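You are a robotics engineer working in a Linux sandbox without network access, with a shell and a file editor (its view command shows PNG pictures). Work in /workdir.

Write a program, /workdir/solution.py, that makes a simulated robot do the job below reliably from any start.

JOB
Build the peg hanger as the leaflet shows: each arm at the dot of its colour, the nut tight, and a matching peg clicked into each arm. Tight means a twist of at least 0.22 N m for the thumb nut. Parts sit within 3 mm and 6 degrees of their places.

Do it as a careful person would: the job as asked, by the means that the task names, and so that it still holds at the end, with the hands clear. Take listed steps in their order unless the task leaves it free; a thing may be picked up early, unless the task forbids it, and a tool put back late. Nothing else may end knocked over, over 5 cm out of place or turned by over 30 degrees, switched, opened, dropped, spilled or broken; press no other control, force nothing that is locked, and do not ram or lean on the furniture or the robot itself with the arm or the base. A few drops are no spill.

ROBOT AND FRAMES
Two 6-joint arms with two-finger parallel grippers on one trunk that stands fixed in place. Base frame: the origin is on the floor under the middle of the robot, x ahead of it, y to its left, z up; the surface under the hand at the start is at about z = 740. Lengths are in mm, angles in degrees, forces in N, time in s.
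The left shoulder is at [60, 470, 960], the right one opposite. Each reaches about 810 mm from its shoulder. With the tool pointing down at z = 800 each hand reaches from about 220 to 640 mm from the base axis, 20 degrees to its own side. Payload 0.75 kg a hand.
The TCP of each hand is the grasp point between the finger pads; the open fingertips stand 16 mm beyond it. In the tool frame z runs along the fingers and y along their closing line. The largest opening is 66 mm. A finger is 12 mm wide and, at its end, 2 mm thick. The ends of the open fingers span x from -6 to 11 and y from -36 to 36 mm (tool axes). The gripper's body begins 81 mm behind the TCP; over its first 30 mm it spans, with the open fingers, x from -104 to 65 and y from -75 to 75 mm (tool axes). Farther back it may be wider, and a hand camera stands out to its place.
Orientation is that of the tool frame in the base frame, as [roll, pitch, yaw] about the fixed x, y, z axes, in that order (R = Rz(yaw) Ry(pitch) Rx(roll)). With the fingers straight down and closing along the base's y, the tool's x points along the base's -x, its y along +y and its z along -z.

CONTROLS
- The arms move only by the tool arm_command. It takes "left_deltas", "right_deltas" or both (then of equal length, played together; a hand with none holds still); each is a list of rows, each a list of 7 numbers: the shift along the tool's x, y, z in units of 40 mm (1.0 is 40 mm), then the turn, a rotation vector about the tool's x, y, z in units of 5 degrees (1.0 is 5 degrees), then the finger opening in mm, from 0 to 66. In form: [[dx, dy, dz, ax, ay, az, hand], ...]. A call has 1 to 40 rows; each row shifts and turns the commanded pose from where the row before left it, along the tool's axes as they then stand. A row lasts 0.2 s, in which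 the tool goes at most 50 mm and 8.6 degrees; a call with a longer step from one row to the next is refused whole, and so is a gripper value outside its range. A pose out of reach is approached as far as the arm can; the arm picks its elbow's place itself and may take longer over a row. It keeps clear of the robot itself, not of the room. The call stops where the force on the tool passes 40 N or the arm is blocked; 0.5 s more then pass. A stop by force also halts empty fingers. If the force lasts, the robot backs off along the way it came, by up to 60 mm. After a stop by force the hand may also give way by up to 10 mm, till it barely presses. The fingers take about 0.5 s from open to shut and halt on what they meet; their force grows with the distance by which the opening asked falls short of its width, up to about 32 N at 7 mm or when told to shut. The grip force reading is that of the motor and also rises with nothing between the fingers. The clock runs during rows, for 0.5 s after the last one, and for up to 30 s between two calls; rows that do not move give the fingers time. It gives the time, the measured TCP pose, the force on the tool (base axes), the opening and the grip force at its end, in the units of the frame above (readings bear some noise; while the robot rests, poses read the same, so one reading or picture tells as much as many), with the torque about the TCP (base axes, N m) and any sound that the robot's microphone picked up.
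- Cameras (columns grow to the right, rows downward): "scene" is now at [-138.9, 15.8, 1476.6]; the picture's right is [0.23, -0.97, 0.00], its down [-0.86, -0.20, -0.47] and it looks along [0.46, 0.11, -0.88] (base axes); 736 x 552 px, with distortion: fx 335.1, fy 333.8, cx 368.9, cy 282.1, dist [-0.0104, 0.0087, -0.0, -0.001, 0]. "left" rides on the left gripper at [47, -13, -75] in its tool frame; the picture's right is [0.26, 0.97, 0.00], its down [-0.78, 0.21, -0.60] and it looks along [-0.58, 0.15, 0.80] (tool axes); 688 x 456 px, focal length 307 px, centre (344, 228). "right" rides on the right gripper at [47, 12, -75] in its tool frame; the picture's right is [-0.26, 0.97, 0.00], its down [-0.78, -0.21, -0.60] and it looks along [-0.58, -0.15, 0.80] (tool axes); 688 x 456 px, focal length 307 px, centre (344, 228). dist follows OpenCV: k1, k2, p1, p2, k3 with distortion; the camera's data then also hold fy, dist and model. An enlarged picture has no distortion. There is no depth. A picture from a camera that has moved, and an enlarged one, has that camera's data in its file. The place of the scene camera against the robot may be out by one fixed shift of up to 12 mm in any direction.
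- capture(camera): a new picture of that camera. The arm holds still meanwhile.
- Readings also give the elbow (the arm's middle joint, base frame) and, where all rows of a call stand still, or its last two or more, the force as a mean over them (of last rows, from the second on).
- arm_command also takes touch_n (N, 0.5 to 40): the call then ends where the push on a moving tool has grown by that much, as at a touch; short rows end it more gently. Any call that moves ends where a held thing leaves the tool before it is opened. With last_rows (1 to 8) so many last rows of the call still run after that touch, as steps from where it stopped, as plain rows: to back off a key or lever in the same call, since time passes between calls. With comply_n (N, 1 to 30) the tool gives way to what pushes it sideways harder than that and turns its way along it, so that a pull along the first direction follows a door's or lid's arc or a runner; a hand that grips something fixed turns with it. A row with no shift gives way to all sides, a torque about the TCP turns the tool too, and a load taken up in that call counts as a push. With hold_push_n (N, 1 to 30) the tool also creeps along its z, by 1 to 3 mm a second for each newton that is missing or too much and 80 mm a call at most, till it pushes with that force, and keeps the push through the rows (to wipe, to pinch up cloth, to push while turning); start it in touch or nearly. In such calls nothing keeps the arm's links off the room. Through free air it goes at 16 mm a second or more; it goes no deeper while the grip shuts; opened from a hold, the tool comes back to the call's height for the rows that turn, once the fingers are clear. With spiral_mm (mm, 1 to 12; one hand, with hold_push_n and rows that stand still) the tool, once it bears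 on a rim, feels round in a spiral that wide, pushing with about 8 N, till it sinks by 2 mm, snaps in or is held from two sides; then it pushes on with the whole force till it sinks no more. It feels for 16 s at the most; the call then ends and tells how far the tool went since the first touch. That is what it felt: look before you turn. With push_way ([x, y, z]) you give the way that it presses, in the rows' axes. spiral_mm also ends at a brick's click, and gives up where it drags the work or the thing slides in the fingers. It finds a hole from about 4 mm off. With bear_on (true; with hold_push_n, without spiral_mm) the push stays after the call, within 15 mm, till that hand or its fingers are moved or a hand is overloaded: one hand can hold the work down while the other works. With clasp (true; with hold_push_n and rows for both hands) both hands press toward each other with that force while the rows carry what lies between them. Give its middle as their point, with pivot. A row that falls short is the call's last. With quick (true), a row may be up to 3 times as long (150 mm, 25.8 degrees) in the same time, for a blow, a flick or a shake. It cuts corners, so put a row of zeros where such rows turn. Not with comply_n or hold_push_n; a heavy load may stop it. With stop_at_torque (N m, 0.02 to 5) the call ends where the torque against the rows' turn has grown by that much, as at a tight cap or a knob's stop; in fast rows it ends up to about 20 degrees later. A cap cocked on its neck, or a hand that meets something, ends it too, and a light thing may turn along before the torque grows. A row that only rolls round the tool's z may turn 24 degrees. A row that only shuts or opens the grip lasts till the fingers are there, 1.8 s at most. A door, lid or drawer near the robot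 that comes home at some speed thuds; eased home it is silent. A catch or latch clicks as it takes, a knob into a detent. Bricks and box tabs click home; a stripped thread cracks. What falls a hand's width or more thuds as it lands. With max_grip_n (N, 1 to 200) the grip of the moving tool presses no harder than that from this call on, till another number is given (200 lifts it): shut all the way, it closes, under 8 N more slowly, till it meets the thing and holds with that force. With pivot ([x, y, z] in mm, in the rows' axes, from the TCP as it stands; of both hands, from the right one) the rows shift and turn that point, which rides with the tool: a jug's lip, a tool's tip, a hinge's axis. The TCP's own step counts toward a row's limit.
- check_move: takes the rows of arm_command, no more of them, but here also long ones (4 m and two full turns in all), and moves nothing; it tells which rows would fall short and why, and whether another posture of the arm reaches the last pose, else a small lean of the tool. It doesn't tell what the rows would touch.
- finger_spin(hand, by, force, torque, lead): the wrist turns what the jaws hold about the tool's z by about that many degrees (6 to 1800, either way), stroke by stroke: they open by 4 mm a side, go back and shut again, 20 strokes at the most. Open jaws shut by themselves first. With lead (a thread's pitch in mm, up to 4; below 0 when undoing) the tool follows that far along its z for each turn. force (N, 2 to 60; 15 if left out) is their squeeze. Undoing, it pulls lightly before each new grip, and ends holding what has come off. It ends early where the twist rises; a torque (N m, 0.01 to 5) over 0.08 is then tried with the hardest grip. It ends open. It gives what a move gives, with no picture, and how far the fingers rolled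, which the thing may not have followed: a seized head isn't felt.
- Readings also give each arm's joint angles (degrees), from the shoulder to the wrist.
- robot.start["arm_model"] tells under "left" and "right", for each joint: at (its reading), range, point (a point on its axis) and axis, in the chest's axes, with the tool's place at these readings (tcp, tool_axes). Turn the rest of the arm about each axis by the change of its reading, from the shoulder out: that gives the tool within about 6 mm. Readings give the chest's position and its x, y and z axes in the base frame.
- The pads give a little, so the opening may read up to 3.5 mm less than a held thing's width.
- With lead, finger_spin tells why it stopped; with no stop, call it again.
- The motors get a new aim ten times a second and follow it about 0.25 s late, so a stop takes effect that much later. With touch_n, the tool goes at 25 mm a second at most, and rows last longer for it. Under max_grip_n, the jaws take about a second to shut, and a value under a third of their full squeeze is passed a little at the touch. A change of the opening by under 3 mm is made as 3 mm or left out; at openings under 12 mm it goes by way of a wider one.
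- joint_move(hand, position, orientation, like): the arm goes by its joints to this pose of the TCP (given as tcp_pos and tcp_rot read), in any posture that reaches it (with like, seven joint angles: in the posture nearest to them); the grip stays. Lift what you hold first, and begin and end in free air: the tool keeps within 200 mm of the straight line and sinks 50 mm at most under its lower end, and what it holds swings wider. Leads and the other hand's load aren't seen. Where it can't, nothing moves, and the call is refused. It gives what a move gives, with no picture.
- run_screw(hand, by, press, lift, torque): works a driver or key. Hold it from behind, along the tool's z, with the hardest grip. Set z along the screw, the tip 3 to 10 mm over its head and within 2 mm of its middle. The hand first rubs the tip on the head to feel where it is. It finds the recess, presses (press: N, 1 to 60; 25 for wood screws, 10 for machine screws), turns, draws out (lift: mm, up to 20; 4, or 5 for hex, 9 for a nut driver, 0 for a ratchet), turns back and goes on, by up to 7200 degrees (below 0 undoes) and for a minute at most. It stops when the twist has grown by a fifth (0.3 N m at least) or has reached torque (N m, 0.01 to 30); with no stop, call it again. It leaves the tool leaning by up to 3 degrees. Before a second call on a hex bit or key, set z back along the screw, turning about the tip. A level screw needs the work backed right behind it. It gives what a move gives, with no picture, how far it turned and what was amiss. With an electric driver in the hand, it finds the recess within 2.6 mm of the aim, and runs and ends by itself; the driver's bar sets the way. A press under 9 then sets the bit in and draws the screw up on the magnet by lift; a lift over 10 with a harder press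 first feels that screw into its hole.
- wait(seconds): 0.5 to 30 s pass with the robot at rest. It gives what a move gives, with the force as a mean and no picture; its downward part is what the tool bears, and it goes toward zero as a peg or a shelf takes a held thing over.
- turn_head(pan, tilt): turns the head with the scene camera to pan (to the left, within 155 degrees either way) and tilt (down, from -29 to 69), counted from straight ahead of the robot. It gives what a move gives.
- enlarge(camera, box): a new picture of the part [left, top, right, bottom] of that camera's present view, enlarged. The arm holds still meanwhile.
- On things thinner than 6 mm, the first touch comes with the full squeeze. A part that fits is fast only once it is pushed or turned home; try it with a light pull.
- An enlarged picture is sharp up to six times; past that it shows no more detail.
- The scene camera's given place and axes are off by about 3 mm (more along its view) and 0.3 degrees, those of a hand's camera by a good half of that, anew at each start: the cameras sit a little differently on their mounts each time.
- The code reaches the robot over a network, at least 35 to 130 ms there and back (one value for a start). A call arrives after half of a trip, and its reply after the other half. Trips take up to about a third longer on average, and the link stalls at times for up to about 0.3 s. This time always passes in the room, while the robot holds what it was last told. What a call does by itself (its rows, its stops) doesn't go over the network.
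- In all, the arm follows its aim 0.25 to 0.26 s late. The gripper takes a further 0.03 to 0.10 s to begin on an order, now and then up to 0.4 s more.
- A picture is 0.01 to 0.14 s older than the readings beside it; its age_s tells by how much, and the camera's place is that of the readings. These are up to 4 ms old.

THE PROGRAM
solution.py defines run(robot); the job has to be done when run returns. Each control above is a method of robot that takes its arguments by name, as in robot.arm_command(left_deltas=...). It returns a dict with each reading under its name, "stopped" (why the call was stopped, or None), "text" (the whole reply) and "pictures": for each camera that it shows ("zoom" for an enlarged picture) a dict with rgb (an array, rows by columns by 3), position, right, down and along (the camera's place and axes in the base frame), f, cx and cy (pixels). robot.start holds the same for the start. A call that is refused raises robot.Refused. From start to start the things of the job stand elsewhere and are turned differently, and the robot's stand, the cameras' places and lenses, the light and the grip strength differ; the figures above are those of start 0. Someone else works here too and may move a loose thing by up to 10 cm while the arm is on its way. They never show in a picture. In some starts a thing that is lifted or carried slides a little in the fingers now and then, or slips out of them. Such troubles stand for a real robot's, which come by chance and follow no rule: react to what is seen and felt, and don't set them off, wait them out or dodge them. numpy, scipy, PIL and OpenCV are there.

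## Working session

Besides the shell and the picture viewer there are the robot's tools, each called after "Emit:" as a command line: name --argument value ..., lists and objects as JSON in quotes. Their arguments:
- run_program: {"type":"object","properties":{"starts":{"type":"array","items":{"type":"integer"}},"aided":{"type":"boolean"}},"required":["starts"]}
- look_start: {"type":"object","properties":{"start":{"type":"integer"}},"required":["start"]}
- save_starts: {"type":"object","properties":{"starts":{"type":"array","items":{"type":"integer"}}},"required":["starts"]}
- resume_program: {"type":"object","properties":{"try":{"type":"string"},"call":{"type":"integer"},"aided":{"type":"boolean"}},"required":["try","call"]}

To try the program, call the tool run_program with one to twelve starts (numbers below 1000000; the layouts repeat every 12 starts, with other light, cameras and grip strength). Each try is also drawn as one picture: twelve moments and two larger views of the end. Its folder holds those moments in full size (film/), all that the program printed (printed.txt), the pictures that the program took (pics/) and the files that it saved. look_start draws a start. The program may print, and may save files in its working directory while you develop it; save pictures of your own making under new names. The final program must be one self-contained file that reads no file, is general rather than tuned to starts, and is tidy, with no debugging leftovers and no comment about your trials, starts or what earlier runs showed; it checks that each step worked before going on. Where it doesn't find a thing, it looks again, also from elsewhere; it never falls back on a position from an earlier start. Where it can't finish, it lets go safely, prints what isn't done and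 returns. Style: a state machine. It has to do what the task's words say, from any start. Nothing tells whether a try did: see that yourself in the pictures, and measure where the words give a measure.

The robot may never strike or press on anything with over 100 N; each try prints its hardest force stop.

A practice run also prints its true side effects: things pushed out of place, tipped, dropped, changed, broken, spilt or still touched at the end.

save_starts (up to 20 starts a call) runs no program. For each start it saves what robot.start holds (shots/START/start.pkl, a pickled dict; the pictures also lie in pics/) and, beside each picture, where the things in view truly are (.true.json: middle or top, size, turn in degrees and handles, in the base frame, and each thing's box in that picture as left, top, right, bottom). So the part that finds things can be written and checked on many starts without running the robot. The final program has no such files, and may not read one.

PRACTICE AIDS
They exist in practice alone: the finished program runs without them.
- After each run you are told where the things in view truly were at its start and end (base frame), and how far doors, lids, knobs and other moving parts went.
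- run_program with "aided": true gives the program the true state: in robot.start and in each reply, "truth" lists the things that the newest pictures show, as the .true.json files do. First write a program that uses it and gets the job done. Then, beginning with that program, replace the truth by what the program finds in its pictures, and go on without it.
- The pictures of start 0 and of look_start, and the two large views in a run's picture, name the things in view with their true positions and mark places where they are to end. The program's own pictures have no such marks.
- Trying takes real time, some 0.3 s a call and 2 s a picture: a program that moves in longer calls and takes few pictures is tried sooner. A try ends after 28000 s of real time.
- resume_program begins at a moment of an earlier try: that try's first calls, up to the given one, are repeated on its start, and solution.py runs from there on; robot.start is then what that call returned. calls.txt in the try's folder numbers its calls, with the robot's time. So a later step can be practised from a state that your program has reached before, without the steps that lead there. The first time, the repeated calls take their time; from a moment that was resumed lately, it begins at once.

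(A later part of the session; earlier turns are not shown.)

```bash
cd /workdir; cat src/00_head.py src/10_vision.py
```

```text
"""Build the peg hanger with two soft arms, guided by model-based vision."""
import copy
import itertools

import cv2
import numpy as np
from scipy.optimize import least_squares
from scipy.spatial import ConvexHull
from scipy.spatial.transform import Rotation


# ---------------------------------------------------------------- rigid motions (mm, degrees)

def sin(angle):
    return np.sin(np.radians(angle))


def cos(angle):
    return np.cos(np.radians(angle))


def wrap(angle):
    return (angle + 180) % 360 - 180


def bearing(v):
    return np.degrees(np.arctan2(v[1], v[0]))


def norm(v):
    return float(np.linalg.norm(v))


def unit(v):
    return np.asarray(v, float) / np.maximum(np.linalg.norm(v, axis=-1, keepdims=True), 1e-9)


def angle_between(a, b):
    return np.degrees(np.arccos(np.clip(unit(a) @ unit(b), -1, 1)))


def rot(vector):
    return cv2.Rodrigues(np.radians(np.asarray(vector, float)))[0]


def unrot(matrix):
    return np.degrees(Rotation.from_matrix(matrix).as_rotvec())


def rot_x(angle):
    return rot([angle, 0, 0])


def rot_y(angle):
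    return rot([0, angle, 0])


def rot_z(angle):
    return rot([0, 0, angle])


def pose(rotation=None, position=(0, 0, 0)):
    frame = np.eye(4)
    if rotation is not None:
        frame[:3, :3] = rotation
    frame[:3, 3] = position
    return frame


def inverse(frame):
    return pose(frame[:3, :3].T, -frame[:3, :3].T @ frame[:3, 3])


def apply(frame, points):
    return np.asarray(points, float) @ frame[:3, :3].T + frame[:3, 3]


def apply_all(frames, points):
    return points @ np.swapaxes(frames[:, :3, :3], 1, 2) + frames[:, None, :3, 3]


def shifted(frame, shift):
    return pose(frame[:3, :3], frame[:3, 3] + shift)


def raised(frame, height):
    return shifted(frame, (0, 0, height))


def twist(frame):
    """Shift and rotation vector of a small motion."""
    return np.r_[frame[:3, 3], unrot(frame[:3, :3])]


def untwist(vector):
    return pose(rot(vector[3:]), vector[:3])


def heading(frame):
    return bearing(frame[:3, 0])


def lean_of(frame):
    return angle_between(frame[:3, 2], UP)


def upright(yaw, position):
    return pose(rot_z(yaw), position)


def turn_onto(a, b):
    """The smallest rotation that takes direction a to direction b."""
    return rot(unit(np.cross(a, b)) * angle_between(a, b))


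def about(frame, sigmas):
    """The covariance of a part's pose whose six errors are independent in a frame given in the part's axes."""
    axes = frame[:3, :3]
    carry = np.block([[axes, np.radians(np.cross(frame[:3, 3], axes.T).T)], [np.zeros((3, 3)), axes]])
    return carry @ np.diag(np.square(sigmas)) @ carry.T


UP = np.array([0.0, 0.0, 1.0])


# ---------------------------------------------------------------- pictures

def ramp(value, low, high):
    return np.clip((value - low) / (high - low), 0, 1)


def colour_map(rgb, colour):
    """How surely each pixel has the named colour, from 0 to 1."""
    hsv = cv2.cvtColor(rgb, cv2.COLOR_RGB2HSV)
    hue, saturation, value = hsv[..., 0], hsv[..., 1], hsv[..., 2]
    if colour == "dark":
        return ramp(value / np.percentile(value[::4, ::4], 65), 0.7, 0.56) * ramp(saturation, 0.4, 0.3)
    low, high, least = HUES[colour]
    off_centre = np.abs(wrap(hue - (low + high) / 2)) - (high - low) / 2
    if colour == "yellow":
        saturation = saturation * np.minimum(hue, 60) / 60
    return ramp(off_centre, 3, -3) * ramp(saturation, least - 0.05, least + 0.05) * ramp(saturation * value, 10, 18)


HUES = {"red": (-18, 15, 0.33), "yellow": (39, 72, 0.345), "green": (82, 162, 0.26),
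        "teal": (166, 198, 0.33), "blue": (202, 242, 0.32)}


class View:
    """A picture with its pinhole camera; `frame` is the camera's pose in the base frame."""

    def __init__(self, picture):
        self.rgb = cv2.GaussianBlur(picture["rgb"].astype(np.float32), (0, 0), 0.7)
        self.height, self.width = self.rgb.shape[:2]
        self.focal = np.array([picture["f"], picture.get("fy", picture["f"])], float)
        self.centre = np.array([picture["cx"], picture["cy"]], float) - 0.5
        axes = np.column_stack([picture["right"], picture["down"], picture["along"]])
        self.frame = pose(Rotation.from_matrix(axes).as_matrix(), picture["position"])
        self.maps = {}

    def map(self, colour):
        if colour not in self.maps:
            self.maps[colour] = colour_map(self.rgb, colour).astype(np.float32)
        return self.maps[colour]

    def pixels(self, points):
        local = apply(inverse(self.frame), points)
        return self.centre + self.focal * local[..., :2] / np.maximum(local[..., 2:], 1)

    def rays(self, pixels):
        flat = (np.asarray(pixels, float) - self.centre) / self.focal
        return np.concatenate([flat, np.ones_like(flat[..., :1])], -1) @ self.frame[:3, :3].T

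    def on_plane(self, pixels, height):
        rays = self.rays(pixels)
        return self.eye + rays * (height - self.eye[2]) / np.minimum(rays[..., 2:], -1e-3)

    def inside(self, pixels, border=3):
        return np.all((pixels > border) & (pixels < np.array([self.width, self.height]) - 1 - border), -1)

    def scale(self, point):
        """Pixels per millimetre at a point."""
        return self.focal[0] / max((point - self.eye) @ self.frame[:3, 2], 20)

    @property
    def eye(self):
        return self.frame[:3, 3]


def sample(image, pixels):
    pixels = pixels.astype(np.float32)
    return cv2.remap(image, pixels[..., 0], pixels[..., 1], cv2.INTER_LINEAR, borderMode=cv2.BORDER_REPLICATE)


# ---------------------------------------------------------------- shapes

class Solid:
    """A convex body, with points along its edges."""

    def __init__(self, corners, spacing=1.5):
        self.corners = np.asarray(corners, float)
        hull = ConvexHull(self.corners)
        self.planes = np.unique(hull.equations.round(5), axis=0)
        self.triangles = self.corners[hull.simplices]
        rows = []
        for face, (triangle, others) in enumerate(zip(hull.simplices, hull.neighbors)):
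            for skipped, other in enumerate(others):
                first, second = hull.equations[face, :3], hull.equations[other, :3]
                if other > face and first @ second < 0.9999:
                    a, b = self.corners[np.delete(triangle, skipped)]
                    count = max(1, round(norm(b - a) / spacing))
                    rows += [[a + (b - a) * (i + 0.5) / count, unit(b - a), first, second] for i in range(count)]
        self.edges = np.array(rows)

    def entry(self, eye, points):
        """Where each ray from the eye through a point enters the body (1 = at the point, inf = never)."""
        slopes = (points - eye) @ self.planes[:, :3].T
        slopes = np.where(np.abs(slopes) < 1e-9, 1e-9, slopes)
        crossings = -(self.planes[:, :3] @ eye + self.planes[:, 3]) / slopes
        enter = np.where(slopes < 0, crossings, -np.inf).max(1)
        leave = np.where(slopes > 0, crossings, np.inf).min(1)
        return np.where((enter < leave) & (leave > 0), enter, np.inf)

    def distance(self, points):
        """A lower bound of each point's distance from the body; negative inside."""
        return (points @ self.planes[:, :3].T + self.planes[:, 3]).max(-1)


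def circle(radius, height, centre=(0, 0), count=24):
    angles = np.arange(count) * 360 / count
    return np.column_stack([centre[0] + radius * cos(angles), centre[1] + radius * sin(angles), np.full(count, height)])


def lathe(profile, centre=(0, 0), count=24):
    """A round body through the given (radius, height) pairs."""
    return Solid(np.vstack([circle(radius, height, centre, count) for radius, height in profile]))


def box(xs, ys, zs, bevel=0.0):
    """A box whose top and bottom edges are bevelled."""
    corners = np.array(list(itertools.product(xs, ys, zs)), float)
    inward = np.sign(corners.mean(0) - corners) * bevel
    return Solid(np.vstack([corners + inward * keep for keep in ([0, 0, 1], [1, 1, 0])]))


def skin(solids, spacing):
    """Points spread over the surface of some bodies."""
    points = []
    for triangle in np.vstack([solid.triangles for solid in solids]):
        count = int(np.linalg.norm(triangle - np.roll(triangle, 1, 0), axis=1).max() / spacing) + 1
        first, second = np.triu_indices(count + 1)
        points.append(np.column_stack([first, second - first, count - second]) @ triangle / count)
    points = np.vstack([solid.corners for solid in solids] + points)
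    return points[np.unique(np.round(points / spacing), axis=0, return_index=True)[1]]


class Mark:
    """A closed level outline on a shape: a patch of a colour, or (colour None) any step in brightness."""

    def __init__(self, points, colour):
        self.points, self.colour = points, colour
        self.tangents = unit(np.roll(points, -1, 0) - np.roll(points, 1, 0))
        self.outward = np.cross(self.tangents, UP)


class Shape:
    """Convex bodies of one colour (None: their outline is not looked for) and the marks on them."""

    def __init__(self, solids, colour=None, marks=()):
        self.solids, self.colour, self.marks = solids, colour, list(marks)
        self.corners = np.vstack([solid.corners for solid in solids])
        self.middle = (self.corners.min(0) + self.corners.max(0)) / 2
        self.radius = np.linalg.norm(self.corners - self.middle, axis=1).max()

    def hides(self, eye, points, depth=1.0):
        hidden = np.zeros(len(points), bool)
        near = np.linalg.norm(np.cross(unit(points - eye), self.middle - eye), axis=1) < self.radius
        if near.any():
            hidden[near] = np.any([solid.entry(eye, points[near]) < depth for solid in self.solids], 0)
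        return hidden

    def distance(self, points):
        return np.min([solid.distance(points) for solid in self.solids], 0)

    def outlines(self, eye):
        """The visible outlines, each as points, tangents, outward directions and the colour inside."""
        found = []
        if self.colour:
            edges = np.vstack([solid.edges for solid in self.solids])
            sight = edges[:, 0] - eye
            edges = edges[(edges[:, 2] * sight).sum(1) * (edges[:, 3] * sight).sum(1) < 0]
            outward = unit(np.cross(edges[:, 1], edges[:, 0] - eye))
            outward *= np.sign((outward * (edges[:, 2] + edges[:, 3])).sum(1))[:, None]
            free = ~(self.hides(eye, edges[:, 0] + 0.15 * outward, 1e9) | self.hides(eye, edges[:, 0] + 0.7 * outward, 1e9))
            found.append((edges[free, 0], edges[free, 1], outward[free], self.colour))
        for mark in self.marks:
            if eye[2] > mark.points[0, 2]:
                free = ~self.hides(eye, mark.points + 0.4 * mark.outward + 0.15 * UP)
                found.append((mark.points[free], mark.tangents[free], mark.outward[free], mark.colour))
        return found


def covered(view, points, blockers, depth=1.0):
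    """Which base-frame points lie behind (with a large depth: or in front of) one of the (shape, pose) pairs."""
    hidden = np.zeros(len(points), bool)
    for shape, frame in blockers:
        into = inverse(frame)
        hidden |= shape.hides(apply(into, view.eye), apply(into, points), depth)
    return hidden


# ---------------------------------------------------------------- fitting a shape to a picture

def find_edges(view, pixels, normals, colour, reach):
    """Search along each normal for the edge; returns its offset in pixels and whether there was one."""
    half = 4
    steps = np.arange(-reach - half, reach + half + 1)
    track = pixels[:, None] + normals[:, None] * steps[None, :, None]
    rgb = sample(view.rgb, track)
    middle = np.arange(half, len(steps) - half)
    if colour in HUES:
        value = sample(view.map(colour), track)
        strength = sum(value[:, middle - k] - value[:, middle + k] for k in (1, 2, 3)) / 3
    else:
        grey = np.log(rgb.sum(-1) + 40)
        brighter = sum(grey[:, middle + k] - grey[:, middle - k] for k in (1, 2))
        strength = np.minimum(1.8 * brighter if colour == "dark" else 2.5 * np.abs(brighter), 1.5)
    best = np.argmax(strength * (1 - 0.4 * np.abs(steps[middle]) / reach), 1)
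    rows = np.arange(len(pixels))
    found = strength[rows, best] > (0.55 if colour else 0.3)
    at = middle[best]
    for _ in range(2):
        window = rgb[rows[:, None], at[:, None] + np.arange(-3, 4)]
        contrast = window[:, 0] - window[:, -1]
        share = ((window - window[:, -1:]) * contrast[:, None]).sum(-1) / np.maximum((contrast ** 2).sum(-1), 1)[:, None]
        offset = steps[at] - 3.5 + np.clip(share, -0.2, 1.2).sum(1)
        at = np.clip(np.round(offset - steps[0]).astype(int), 3, len(steps) - 4)
    return offset, found & view.inside(pixels + normals * offset[:, None])


def visible_outlines(view, shape, frame, blockers):
    """The outlines that the picture should show: points, their pixels, pixel normals and lengths, and the colour."""
    for points, tangents, outward, colour in shape.outlines(apply(inverse(frame), view.eye)):
        placed = apply(frame, points)
        pixels = view.pixels(placed)
        keep = view.inside(pixels, 5) & ((placed - view.eye) @ view.frame[:3, 2] > 10)
        alike = [item for item in blockers if colour and item[0].colour == colour]
        keep &= ~covered(view, placed, blockers) & ~covered(view, apply(frame, points + 1.5 * outward), alike, 1e9)
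        if keep.any():
            points, pixels = points[keep], pixels[keep]
            along = view.pixels(apply(frame, points + 0.1 * tangents[keep])) - pixels
            normals = unit(np.column_stack([along[:, 1], -along[:, 0]]))
            outer = view.pixels(apply(frame, points + 0.1 * outward[keep])) - pixels
            normals *= np.sign((normals * outer).sum(1))[:, None]
            yield points, pixels, normals, np.linalg.norm(along, axis=1), colour


class Matches:
    """The points of a shape's outlines for which a picture shows an edge within `reach` millimetres."""

    def __init__(self, view, blockers, shape, frame, reach):
        self.view, self.scale = view, view.scale(apply(frame, shape.middle))
        self.noise, self.reach = 0.35 + 0.05 * self.scale, int(np.clip(reach * self.scale, 3, 45))
        rows, self.expected = [np.zeros((0, 8))], 0.0
        for points, pixels, normals, lengths, colour in visible_outlines(view, shape, frame, blockers):
            offsets, found = find_edges(view, pixels, normals, colour, self.reach)
            rows.append(np.column_stack([points, pixels + normals * offsets[:, None], normals, lengths / self.scale])[found])
            self.expected += lengths.sum() / self.scale
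        self.points, self.targets, self.normals, lengths = np.split(np.vstack(rows), [3, 5, 7], axis=1)
        self.lengths = lengths[:, 0]

    def misses(self, frame):
        return ((self.view.pixels(apply(frame, self.points)) - self.targets) * self.normals).sum(1)

    def equations(self, frame, narrowing):
        """The normal equations for a step of the pose; far edges count less as `narrowing` goes from 0 to 1."""
        miss, width = self.misses(frame), max(self.reach / 2 / 4 ** narrowing, self.noise)
        slopes = np.column_stack([(self.misses(frame @ untwist(step)) - miss) * 100 for step in np.eye(6) * 0.01])
        independent = min(len(miss), 30) * self.lengths / self.lengths.sum()
        weights = independent / self.noise ** 2 / (1 + (miss / (1.5 * width)) ** 2) ** 2
        return slopes.T @ (slopes * weights[:, None]), slopes.T @ (weights * miss)

    def agreeing(self, frame):
        return self.lengths[np.abs(self.misses(frame)) < 2 * self.noise + 0.1 * self.scale]


class Fit:
    """A fitted pose, its covariance, and how much of the expected outline agrees with it."""

    def __init__(self, frame, covariance, agreeing=(), expected=0.0):
        self.frame, self.covariance, self.agreeing, self.expected = frame, covariance, agreeing, expected
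        self.share, self.count = np.sum(agreeing) / max(expected, 1e-6), len(agreeing)

    def good(self, share=0.6, count=25):
        return self.share >= share and self.count >= count


def fit_shape(sights, shape, start, spread, reaches=(3.0, 1.5, 0.8, 0.5)):
    """Refine a pose until the shape's outlines lie on the edges in some (view, blockers) pairs.

    `spread` is the uncertainty of the starting pose, as six sigmas or a covariance in the shape's axes;
    `reaches` are the search distances of the rounds in millimetres.
    """
    spread = np.asarray(spread, float)
    stiffness = np.linalg.inv(spread) if spread.ndim == 2 else np.diag(spread ** -2.0)
    frame = start
    for reach in reaches:
        matches = [Matches(view, blockers, shape, frame, reach) for view, blockers in sights]
        useful = [match for match in matches if len(match.points) >= 8]
        expected = sum(match.expected for match in matches)
        if not useful:
            return Fit(start, np.linalg.inv(stiffness), (), expected)
        for narrowing in np.linspace(0, 1, 5):
            squares, pulls = zip(*(match.equations(frame, narrowing) for match in useful))
            information = sum(squares) + stiffness
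            frame = frame @ untwist(-np.linalg.solve(information, sum(pulls) + stiffness @ twist(inverse(start) @ frame)))
    return Fit(frame, np.linalg.inv(information), np.concatenate([match.agreeing(frame) for match in useful]), expected)


def paint(view, items, corner=(0, 0), size=None, zoom=1.0, colour=None):
    """A mask of the (shape, pose) pairs in a window of the picture; with a colour, of their marks of that colour."""
    mask = np.zeros((view.height, view.width) if size is None else (size[1], size[0]), np.float32)
    for shape, frame in items:
        patches = [mark.points for mark in shape.marks if mark.colour == colour] if colour else []
        for points in patches or [solid.corners for solid in shape.solids]:
            points = apply(frame, points)
            if ((points - view.eye) @ view.frame[:3, 2]).max() > 3:
                pixels = np.clip((view.pixels(points) - corner) * zoom, -3e4, 3e4)
                cv2.fillConvexPoly(mask, cv2.convexHull((pixels * 16).round().astype(np.int32)), 1, shift=4)
    return mask


class Evidence:
    """How much of a shape's silhouette has its colour in some pictures, leaving out what the hands cover."""

    def __init__(self, views, shape, hands):
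        self.shape, self.layers = shape, []
        for view in views:
            size = (view.width // 4, view.height // 4)
            layer = cv2.resize(view.map(shape.colour) - 0.4, size, interpolation=cv2.INTER_AREA)
            self.layers.append((view, size, layer * (1 - paint(view, hands(view), size=size, zoom=0.25))))

    def __call__(self, frame):
        return sum((paint(view, [(self.shape, frame)], size=size, zoom=0.25) * layer).sum()
                   for view, size, layer in self.layers)


def slide_search(view, shape, frame, reach, blockers=()):
    """Slide a shape across the picture by up to `reach` millimetres to where its colours are; gives pose and score."""
    middle = apply(frame, shape.middle)
    scale = view.scale(middle)
    zoom = min(1.0, 1.6 / scale)
    pixels = np.clip(view.pixels(apply(frame, shape.corners)), -100, np.array([view.width, view.height]) + 100)
    radius = int(reach * scale * zoom) + 1
    corner, size = pixels.min(0) - 4 / zoom, (np.ptp(pixels, axis=0) * zoom).astype(int) + 9
    wide_corner, wide_size = corner - radius / zoom, size + 2 * radius
    warp = np.column_stack([np.eye(2) * zoom, -wide_corner * zoom])
    seen = 1 - paint(view, blockers, wide_corner, wide_size, zoom)
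    score, area = 0, 1.0
    for colour in [shape.colour] if shape.colour else {mark.colour for mark in shape.marks}:
        mask = paint(view, [(shape, frame)], corner, size, zoom, colour)
        evidence = cv2.warpAffine(view.map(colour) - 0.35, warp, tuple(wide_size.tolist())) * seen
        score = score + cv2.matchTemplate(evidence, 1.5 * mask - 0.5 * cv2.dilate(mask, np.ones((7, 7))), cv2.TM_CCORR)
        area += mask.sum()
    steps = np.arange(-radius, radius + 1)
    _, best, _, place = cv2.minMaxLoc(score / area - 0.03 * (steps[:, None] ** 2 + steps ** 2) / radius ** 2)
    ray = view.rays(view.pixels(middle) + (np.array(place) - radius) / zoom)
    return shifted(frame, view.eye + unit(ray) * norm(middle - view.eye) - middle), best
```

```bash
cd /workdir; cat src/15_gripper.py src/20_parts.py src/25_room.py src/30_links.py src/35_finding.py
```

```text
# ---------------------------------------------------------------- the gripper, in the tool frame

PINCH = np.array([3.5, 0.0, 15.0])
WIDEST = 66.0


def tool_axes(azimuth, tilt):
    """Fingers leaning from straight down toward an azimuth, closing level, with the camera underneath."""
    return rot_z(azimuth) @ rot_y(180 - tilt)


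def finger_shape(sign):
    sections = [(16.3, -1.5, 8.5, 0, 2), (-8, -11.5, 13.8, 2.7, 13.2), (-30, -20.5, 18.5, 5.2, 23.3),
                (-47, -28, 28.5, 7.1, 27.5), (-72, -19.5, 19.5, 8.2, 28.3)]
    corners = [[(x, sign * y, z) for x in sides[:2] for y in sides[2:]] for z, *sides in sections]
    return Shape([Solid(np.vstack(corners[first:last])) for first, last in ((0, 2), (1, 3), (2, 5))], "dark")


class Gripper:
    """The bodies of one hand, and points on them for collision checks; the first `tips` are on the fingertips."""

    FINGERS = {sign: finger_shape(sign) for sign in (1, -1)}

    def __init__(self, side):
        camera = 12.5 if side == "right" else -12.5
        camera = box((42, 64), (camera - 11, camera + 11), (-93, -70))
        bulk = [box((-20, 20), (-76, 76), (-99, -72)), box((-40, 45), (-23, 23), (-135, -85)),
                box((-36, 36), (-36, 36), (-235, -135)), box((-119, -40), (-24, 24), (-140, -93))]
        self.palm = Shape([camera] + bulk, "dark")
        solids = self.FINGERS[1].solids
        tip, rest = np.vstack([solids[0].corners, skin(solids[:1], 3.5)]), skin(solids[1:], 9)
        groups = [(tip, 1), (tip * [1, -1, 1], -1), (rest, 1), (rest * [1, -1, 1], -1),
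                  (np.vstack([skin([camera], 9), skin(bulk, 19)]), 0)]
        self.points = np.vstack([points for points, _ in groups])
        self.travel = np.vstack([np.tile([0, sign / 2, 0], (len(points), 1)) for points, sign in groups])
        self.tips = 2 * len(tip)

    def cloud(self, opening):
        return self.points + opening * self.travel

    def fingers(self, tool, opening):
        return [(shape, tool @ pose(None, (0, sign * opening / 2, 0))) for sign, shape in self.FINGERS.items()]

    def bodies(self, tool, opening):
        return self.fingers(tool, opening) + [(self.palm, tool)]


class Grip:
    """A way to hold a part: `frame` is the tool's pose in the part's frame. Only `precise` ones serve to fit it."""

    def __init__(self, point, axes, width, cost, play=12.0, precise=True):
        self.frame = pose(axes, np.asarray(point, float) - axes @ PINCH)
        self.point, self.width, self.cost, self.precise = np.asarray(point, float), width, cost, precise
        self.opening = min(width + play, WIDEST)

    def askew(self, yaw, roll):
        """The tool turned about the part's z and x; the part lines itself up as the fingers shut."""
        if not yaw and not roll:
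            return self.frame
        axes = rot_z(yaw) @ rot_x(roll)
        return pose(axes, self.point - axes @ self.point + abs(roll) / 8 * UP) @ self.frame


# ---------------------------------------------------------------- the parts, each in its own frame

TABLE, RACK_TOP = 740.0, 760.0
COLOURS = ("green", "red", "blue", "yellow")

# The hub's origin is the middle of its top face; slot k points 45 k degrees from its x.
HUB_TOP = 833.0
DOT_CIRCLE, DOT_RADIUS = 16.8, 4.65
STUD_TOP = 28.0
SLOT = np.array([24.45, 0.0, -14.0])
STAND_RADIUS, STAND_FLOOR, STAND_RIM = 127.0, -18.0, -14.0


def hub_shape(colours):
    core = Solid(apply(upright(22.5, (0, 0, 0)), np.vstack([circle(25.9, z, count=8) for z in (SLOT[2], -0.3)])))
    stud = lathe([(5.0, 0), (5.0, STUD_TOP)], count=12)
    dots = [Mark(circle(DOT_RADIUS, 0, DOT_CIRCLE * np.array([cos(45 * k), sin(45 * k)]), 16), colour)
            for k, colour in enumerate(colours)]
    return Shape([core, stud], None, dots)


def stand_shape():
    """The stand with the hub's blocks, in the hub's frame."""
    half = np.array([(31.2, 5.55), (43.3, 5.55), (43.3, 17.9), (31.2, 12.9)])
    outline = np.vstack([half, (half * [1, -1]) @ rot_z(45)[:2, :2].T])
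    block = np.vstack([np.column_stack([outline, np.full(len(outline), z)]) for z in (STAND_FLOOR, -0.5)])
    sector = np.array([(radius * cos(a), radius * sin(a), z) for radius in (103.5, STAND_RADIUS)
                       for a in (0, 7.5, 15, 22.5) for z in (-33, STAND_RIM)])
    return Shape([lathe([(STAND_RADIUS - 1, -33), (STAND_RADIUS - 1, STAND_FLOOR)], count=32)]
                 + [Solid(block @ rot_z(45 * k).T, 99) for k in range(8)]
                 + [Solid(sector @ rot_z(22.5 * k).T, 99) for k in range(16)])


class Thing:
    """A shape at a pose."""

    def __init__(self, shape, frame):
        self.shape, self.frame = shape, frame

    @property
    def middle(self):
        return apply(self.frame, self.shape.middle)

    @property
    def corners(self):
        return apply(self.frame, self.shape.corners)

    @property
    def item(self):
        return self.shape, self.frame

    def loosely(self, frame, sigmas):
        """The covariance of a pose with these errors along and about the base axes, at the thing's middle."""
        return about(pose(frame[:3, :3].T, self.shape.middle), sigmas)


class Part(Thing):
    """A loose part. `rests` are the ways it can lie, the first being the right way up; `tip` goes in first."""

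    shapes, marks, airs = {}, [], [np.eye(3)]

    def __init__(self, colour, frame=None):
        key = (type(self), colour)
        if key not in self.shapes:
            self.shapes[key] = Shape(self.solids, colour, self.marks)
        super().__init__(self.shapes[key], frame)
        self.colour, self.name = colour, f"{colour} {type(self).__name__.lower()}"

    def corners_low(self, frame):
        return apply(frame, self.shape.corners)[:, 2].min()

    def laid(self, rest, yaw, place, height):
        """The pose in which it lies on a level surface with its middle over a place."""
        axes = rot_z(yaw) @ rest
        middle = axes @ self.shape.middle
        return pose(axes, (place[0] - middle[0], place[1] - middle[1], height - (self.shape.corners @ axes[2]).min()))


class Arm(Part):
    """Origin: the bottom of the head's back; x runs to the socket."""

    SOCKET = np.array([91.55, 0.0, 18.6])
    HEIGHT = 14.0
    solids = [box((0, 6.3), (-8.5, 8.5), (0, HEIGHT), 0.9), box((1, 86), (-4.96, 4.96), (0, HEIGHT), 0.9),
              lathe([(8.75, 0), (9.45, 0.7), (9.45, 17.9), (8.75, 18.6)], SOCKET[:2])]
    rests = [np.eye(3), rot_x(90), rot_x(-90), rot_y(-2.9) @ rot_x(180)]
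    airs = [rot_x(roll) for roll in (45, -45, 90, -90)]
    points = skin(solids, 5)
    tip = np.array([4.0, 0.0, 0.0])
    grips = ([Grip((x, 0, 7.2), tool_axes(flip, tilt), 10.0, cost + 0.8 * (tilt < 0))
              for x, cost in ((53, 0), (38, 0.5), (66, 1.2), (22, 2)) for tilt in range(-30, 71, 10) for flip in (0, 180)]
             + [Grip((3.25, 0, 12.6), tool_axes(0, tilt), 17.0, 1.5, 9) for tilt in (*range(24, 50, 4), *range(50, 68, 2))]
             + [Grip((91.55, 0, 11), tool_axes(azimuth, tilt), 18.9, 2.5, precise=False)
                for azimuth in range(0, 360, 15) for tilt in (15, 35, 48, 58) if abs(sin(azimuth)) < 0.8]
             + [Grip((x, 0, 7), rot_x(roll) @ tool_axes(flip, tilt), width, 1, precise=False)
                for roll, width in ((90, HEIGHT), (-90, HEIGHT), (180, 10.0))
                for x in (28, 66) for flip in (0, 180) for tilt in range(-30, 61, 15)])


class Peg(Part):
    """Origin: under the collar; x runs across the jaws."""

    PIN = 9.0
    solids = [Solid([(sx * (half - bx), sy * (5.3 - by), z - (bz if z == 60 else 0))
                     for half, z in ((7.08, 3.1), (6.26, 47.5), (2.87, 60)) for sx in (1, -1) for sy in (1, -1)
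                     for bx, by, bz in ((0.4, 0, 0.4), (0, 0.4, 0.4), (0.4, 0.4, 0))]),
              lathe([(7.6, 0), (7.6, 2.8), (6.8, 3.6)], count=20),
              lathe([(2.3, -PIN), (3.2, 1 - PIN), (3.2, 0.5)], count=12)]
    rests = [np.eye(3), rot_y(-2.5) @ rot_z(-90) @ rot_x(-90), rot_y(91.5)]
    points = skin(solids, 5)
    tip = np.array([0.0, 0.0, -PIN])
    grips = [Grip((0, 0, z), tool_axes(azimuth + flip, tilt), width, cost)
             for azimuth, z, width, cost in ((0, 51, 10.6, 0.2), (0, 34, 10.6, 0), (0, 22, 10.6, 0.2),
                                             (90, 44, 12.6, 0.2), (90, 22, 13.5, 0.2))
             for flip in (0, 180) for tilt in (10, 20, 30, 38, 46, 54, 62, 69, 76, 83, 90)]


class Disc(Part):
    """Origin: the middle of its underside."""

    HEIGHT = 9.0
    solids = [lathe([(29.1, 0), (29.5, 0.4), (29.5, HEIGHT - 0.4), (29.1, HEIGHT)], count=48)]
    rests = [np.eye(3)]
    points = skin(solids, 6)
    tip = np.zeros(3)
    grips = [Grip((0, 0, 3.2 + 5 * sin(tilt)), tool_axes(azimuth, tilt), 59.0, tilt / 40)
             for azimuth in range(0, 360, 15) for tilt in range(0, 56, 8)]


class Nut(Part):
    """Origin: the middle of its underside; a lobe lies on its x."""

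    HEIGHT = 17.6
    solids = ([lathe([(12, 0), (12, 5)]), lathe([(16.15, 4), (16.15, HEIGHT - 0.3)], count=16)]
              + [lathe([(5.7, 4.2), (5.7, 17.3)], (12.3 * cos(a), 12.3 * sin(a)), 16) for a in range(0, 360, 45)])
    rests = [np.eye(3)]
    points = skin(solids, 6)
    tip = np.zeros(3)
    grips = [Grip(rot_z(azimuth) @ (3, 0, 8), tool_axes(azimuth, tilt), 34.5, abs(tilt - 45) / 8)
             for azimuth in np.arange(22.5, 360, 45) for tilt in (15, 30, 38, 45, 52)]


# ---------------------------------------------------------------- obstacles

class Room:
    """Height maps, in millimetre cells, of some (shape, pose) pairs on the table, each grown by a margin."""

    CORNER, SIZE = np.array([100.0, -800.0]), np.array([1000, 1600])
    MARGINS = (1, 4, 14)

    def __init__(self, items):
        bodies = sorted((apply(frame, solid.corners) for shape, frame in items for solid in shape.solids),
                        key=lambda corners: corners[:, 2].max())
        self.maps = [np.full(self.SIZE, TABLE + margin, np.float32) for margin in self.MARGINS]
        for corners in bodies:
            outline = cv2.convexHull(((corners[:, :2] - self.CORNER)[:, ::-1] * 16).round().astype(np.int32))
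            for heights, margin in zip(self.maps, self.MARGINS):
                top = float(corners[:, 2].max() + margin)
                cv2.fillConvexPoly(heights, outline, top, shift=4)
                cv2.polylines(heights, [outline], True, top, 2 * margin - 1, shift=4)

    def height(self, points, level=0):
        cells = np.clip((points[..., :2] - self.CORNER + 0.5).astype(int), 0, self.SIZE - 1)
        return self.maps[level][cells[..., 0], cells[..., 1]]

    def clearance(self, points, level):
        """The least height of each set of points above the map of that level."""
        return (points[..., 2] - self.height(points, level)).min(-1)

    def hand_clearance(self, gripper, tools, opening):
        """The same for a gripper at work: its fingertips may come closer to things than the rest of it."""
        points = apply_all(np.reshape(tools, (-1, 4, 4)), gripper.cloud(opening))
        return np.minimum(self.clearance(points[:, :gripper.tips], 0), self.clearance(points[:, gripper.tips:], 1))


# ---------------------------------------------------------------- the robot's geometry

def turns(axis, angles):
    """Rotations about the y (1) or z (2) axis, one for each angle."""
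    a, b = (2, 0) if axis == 1 else (0, 1)
    matrices = np.zeros(np.shape(angles) + (3, 3))
    matrices[..., axis, axis] = 1
    matrices[..., a, a] = matrices[..., b, b] = cos(angles)
    matrices[..., b, a], matrices[..., a, b] = sin(angles), -sin(angles)
    return matrices


class Links:
    """The kinematics of one arm. Joints: waist, shoulder, elbow, forearm roll, wrist bend, wrist roll."""

    UPPER_ARM = np.array([59.5, 0, 300])
    FOREARM, HAND = 300.0, 199.7
    STRAIGHT = bearing(UPPER_ARM[[2, 0]])
    LOWEST = np.array([-150, -60, STRAIGHT + 18, -160, 12, -160])
    HIGHEST = np.array([150, 70, 150, 160, 116, 160])

    def __init__(self, side):
        self.sign = -1 if side == "left" else 1
        self.shoulder = np.array([60.0, -470.0 * self.sign, 960.0])

    def chain(self, angles):
        """The frames of the upper arm, the forearm, the wrist and the tool."""
        angles = np.asarray(angles, float)
        frames = np.zeros(angles.shape[:-1] + (4, 4, 4))
        frames[..., 3, 3] = 1
        upper = turns(2, self.sign * angles[..., 0]) @ turns(1, angles[..., 1])
        fore = upper @ turns(1, angles[..., 2])
        wrist = fore @ turns(2, self.sign * angles[..., 3]) @ turns(1, angles[..., 4])
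        tool = wrist @ turns(2, self.sign * angles[..., 5])
        place = self.shoulder
        for link, (axes, step) in enumerate([(upper, 0), (fore, upper @ self.UPPER_ARM),
                                             (wrist, fore[..., 2] * self.FOREARM), (tool, tool[..., 2] * self.HAND)]):
            place = place + step
            frames[..., link, :3, :3], frames[..., link, :3, 3] = axes, place
        return frames

    def forward(self, angles):
        return self.chain(angles)[..., 3, :, :]

    def jacobian(self, angles):
        """The TCP's shift (mm) and turn (degrees) for one degree of each joint."""
        upper, fore, wrist, tool = self.chain(angles)
        axes = np.array([self.sign * UP, upper[:3, 1], upper[:3, 1], self.sign * fore[:3, 2], wrist[:3, 1],
                         self.sign * tool[:3, 2]])
        pivots = np.array([upper, upper, fore, wrist, wrist, wrist])[:, :3, 3]
        return np.vstack([np.radians(np.cross(axes, tool[:3, 3] - pivots)).T, axes.T])

    def solve(self, frames):
        """The joint angles for tool poses, with the elbow up and a positive wrist bend; nan out of reach."""
        frames = np.asarray(frames)
        x, y, z = np.moveaxis(frames[..., :3, 3] - self.HAND * frames[..., :3, 2] - self.shoulder, -1, 0)
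        upper = norm(self.UPPER_ARM)
        closing = (x * x + y * y + z * z - upper ** 2 - self.FOREARM ** 2) / (2 * upper * self.FOREARM)
        bend = np.degrees(np.arccos(np.where(np.abs(closing) < 1, closing, np.nan)))
        waist = bearing((x, y))
        shoulder = (bearing((z, np.hypot(x, y))) - self.STRAIGHT
                    - bearing((upper + self.FOREARM * cos(bend), self.FOREARM * sin(bend))))
        fore = turns(2, waist) @ turns(1, shoulder + bend + self.STRAIGHT)
        hand = np.moveaxis(np.swapaxes(fore, -1, -2) @ frames[..., :3, :3], (-2, -1), (0, 1))
        return np.stack([self.sign * waist, shoulder, bend + self.STRAIGHT, self.sign * bearing(hand[:, 2]),
                         np.degrees(np.arccos(np.clip(hand[2, 2], -1, 1))),
                         self.sign * bearing((-hand[2, 0], hand[2, 1]))], -1)

    def room(self, angles):
        """The degrees left to the nearest joint limit; negative beyond one or out of reach."""
        return np.nan_to_num(np.minimum(angles - self.LOWEST, self.HIGHEST - angles).min(-1), nan=-90)

    def lag(self, angles, direction):
        """How far the motors' aim has to lead the joints, against gravity and friction, to move them that way."""
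        upper, fore, wrist, _ = self.chain(angles)[:, :2, 3]
        load = (norm(fore - upper) * np.sign(angles[1] + self.STRAIGHT) + norm(wrist - upper)) / 1000
        middle = np.array([0, 0.07 - 2.4 * load, -0.1, 0, -0.2, 0])
        width = np.array([0.15, 0.48 + 0.9 * load, 0.45, 0.15, 0.22, 0.15])
        return middle + width * direction


# ---------------------------------------------------------------- finding things in the scene camera's pictures

def plan_view(view, height, xs, ys, step):
    """The picture as seen from straight above at some height, and the point of each of its cells."""
    x, y = np.meshgrid(np.arange(*xs, step), np.arange(*ys, step), indexing="ij")
    points = np.stack([x, y, np.full_like(x, height)], -1)
    return cv2.cvtColor(sample(view.rgb, view.pixels(points)), cv2.COLOR_RGB2HSV), points


def find_stand(view):
    """The middle of the wooden ring that holds the hub."""
    hsv, points = plan_view(view, HUB_TOP + STAND_RIM, (200, 900), (-500, 500), 4.0)
    wood = (np.abs(hsv[..., 0] - 36) < 18) & (hsv[..., 1] > 0.22)
    radius = np.hypot(*np.mgrid[-38:39, -38:39]) * 4
    pattern = 1.0 * (np.abs(radius - 91) < 31) - (np.abs(radius - 142) < 8) - 2 * (radius < 38)
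    score = cv2.filter2D(wood.astype(np.float32), -1, pattern)
    return points[np.unravel_index(score.argmax(), score.shape)]


def find_hub(view):
    """The hub's pose from its ring of dots, and the colour of each slot; None if the dots do not show."""
    colours, dots = [], []
    for colour in COLOURS:
        _, _, stats, centres = cv2.connectedComponentsWithStats((view.map(colour) > 0.5).astype(np.uint8))
        for stat, dot in zip(stats[1:], view.on_plane(centres[1:], HUB_TOP)):
            if 35 < stat[cv2.CC_STAT_AREA] / view.scale(dot) ** 2 / -unit(dot - view.eye)[2] < 100:
                colours.append(colour)
                dots.append(dot)
    if len(dots) < 6:
        return None

    def gaps(frame):
        return np.linalg.norm(apply(frame, circle(DOT_CIRCLE, 0, count=8))[:, None] - dots, axis=2)

    frames = [upright((bearing(a - b) + 22.5) % 45 - 22.5, (a + b) / 2) for a, b in itertools.combinations(dots, 2)]
    frame = min(frames, key=lambda frame: np.minimum(gaps(frame).min(1), 4).sum())
    seen = [colours[row.argmin()] if row.min() < 4 else None for row in gaps(frame)]
    seen = [colour or seen[k - 4] for k, colour in enumerate(seen)]
    return (frame, seen) if all(seen.count(colour) == 2 for colour in COLOURS) else None


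def find_leaflet(view, hub, blockers):
    """The leaflet as a wall that leans back from the near edge of the bright sheet behind the stand."""
    hsv, points = plan_view(view, TABLE, (hub[0, 3] + 60, hub[0, 3] + 400), (-520, 520), 4.0)
    hidden = covered(view, points.reshape(-1, 3), blockers).reshape(points.shape[:2])
    sheet = (hsv[..., 2] > 1.2 * np.percentile(hsv[..., 2], 35)) & (hsv[..., 1] < 0.2) & ~hidden
    sheet = cv2.morphologyEx(sheet.astype(np.uint8), cv2.MORPH_OPEN, np.ones((2, 4))) > 0
    columns = np.flatnonzero(sheet.any(0))
    if len(columns) < 20:
        return None
    edge = points[sheet[:, columns].argmax(0), columns]

    def foot_at(yaw):
        depths = edge @ rot_z(yaw)[:, 0]
        depth = np.percentile(depths, 8)
        return (np.abs(depths - depth) < 4).sum(), yaw, depth

    _, yaw, depth = max(map(foot_at, range(-30, 31)))
    across = np.percentile(edge @ rot_z(yaw)[:, 1], [1, 99])
    steps = [box((18 * k, 220), across, (0, 40 * k + 40)) for k in range(8)]
    return Shape(steps), upright(yaw, rot_z(yaw) @ (depth - 3, 0, TABLE))


def blobs(view, colour, known):
    """The pixels of each patch of a colour that lies outside a mask of known things, nearest first."""
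    mask = ((view.map(colour) > 0.5) & (known == 0)).astype(np.uint8)
    mask = cv2.morphologyEx(mask, cv2.MORPH_OPEN, np.ones((2, 2)))
    count, labels, stats, centres = cv2.connectedComponentsWithStats(cv2.dilate(mask, np.ones((7, 5))))
    for label in range(1, count):
        if stats[label, cv2.CC_STAT_AREA] > 60:
            pixels = np.argwhere((labels == label) & (mask > 0))[:, ::-1].astype(float)
            if 110 < len(pixels) / view.scale(view.on_plane(centres[label], TABLE)) ** 2 < 5000:
                yield pixels


def guesses(view, part, pixels, ground):
    """The poses in which a part could make a patch, the usual ones first."""
    floor = ground(view.on_plane(pixels.mean(0), HUB_TOP + STAND_FLOOR))
    spots = view.on_plane(pixels, floor + 8)
    middle = spots.mean(0)
    yaw = bearing(np.linalg.svd(spots[:, :2] - middle[:2], full_matrices=False)[2][0])
    if isinstance(part, Peg):
        yield [raised(upright(turn, view.on_plane(pixels.mean(0), RACK_TOP + 30)), -30) for turn in (0, 90)]
        yield [part.laid(rest, yaw + turn, middle, floor) for rest in part.rests[1:] for turn in (0, 180)]
    elif isinstance(part, Arm):
        for rests in (part.rests[:1], part.rests[1:]):
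            yield [part.laid(rest, yaw + turn, middle, floor) for rest in rests for turn in (0, 180)]
    else:
        yield [part.laid(part.rests[0], turn, middle, floor) for turn in (0, 15, 30)[:3 if isinstance(part, Nut) else 1]]


def level_with(view, part, frame, like):
    """The part moved along the line of sight to the height that it has in another pose."""
    middle = apply(frame, part.shape.middle)
    return shifted(frame, view.on_plane(view.pixels(middle), apply(like, part.shape.middle)[2]) - middle)


def explain(view, candidates, pixels, ground, blockers):
    """The one of the candidate parts that makes a patch, with its pose set, or None."""
    best, best_score = None, 0.5
    rounds = [guesses(view, part, pixels, ground) for part in candidates]
    for frames in itertools.zip_longest(*rounds, fillvalue=[]):
        for part, guess in [(part, guess) for part, some in zip(candidates, frames) for guess in some]:
            start = level_with(view, part, slide_search(view, part.shape, guess, 28, blockers)[0], guess)
            slack = 0.3 if part.corners_low(guess) < RACK_TOP else 4
            fit = fit_shape([(view, blockers)], part.shape, start, part.loosely(start, (9, 9, 5, slack, slack, 12)),
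                            (4, 2, 1.5))
            mask = cv2.dilate(paint(view, [(part.shape, fit.frame)]), np.ones((3, 3)))
            score = fit.share * sample(mask, pixels[None]).mean() * min(1, fit.count / 30)
            if score > best_score:
                best, best_score = type(part)(part.colour, level_with(view, part, fit.frame, guess)), score
        best_score += 0.15 * (best is not None)
        if best_score > 0.9:
            break
    return best


def find_parts(view, ground, blockers, known):
    """The parts in a picture that are not among the known ones."""
    mask = cv2.dilate(paint(view, known), np.ones((5, 5)))
    patches = [(colour, pixels) for colour in COLOURS + ("teal", "dark") for pixels in blobs(view, colour, mask)]
    found = []
    for colour, pixels in sorted(patches, key=lambda patch: -patch[1][:, 1].max()):
        spot = view.on_plane(pixels.mean(0), TABLE)
        if 200 < spot[0] < 920 and abs(spot[1]) < 640 and view.inside(pixels).all():
            kinds = {"teal": [Nut], "dark": [Disc]}.get(colour, [Arm, Peg])
            part = explain(view, [kind(colour) for kind in kinds], pixels, ground, blockers + [p.item for p in found])
            found += [part] if part else []
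    return found
```

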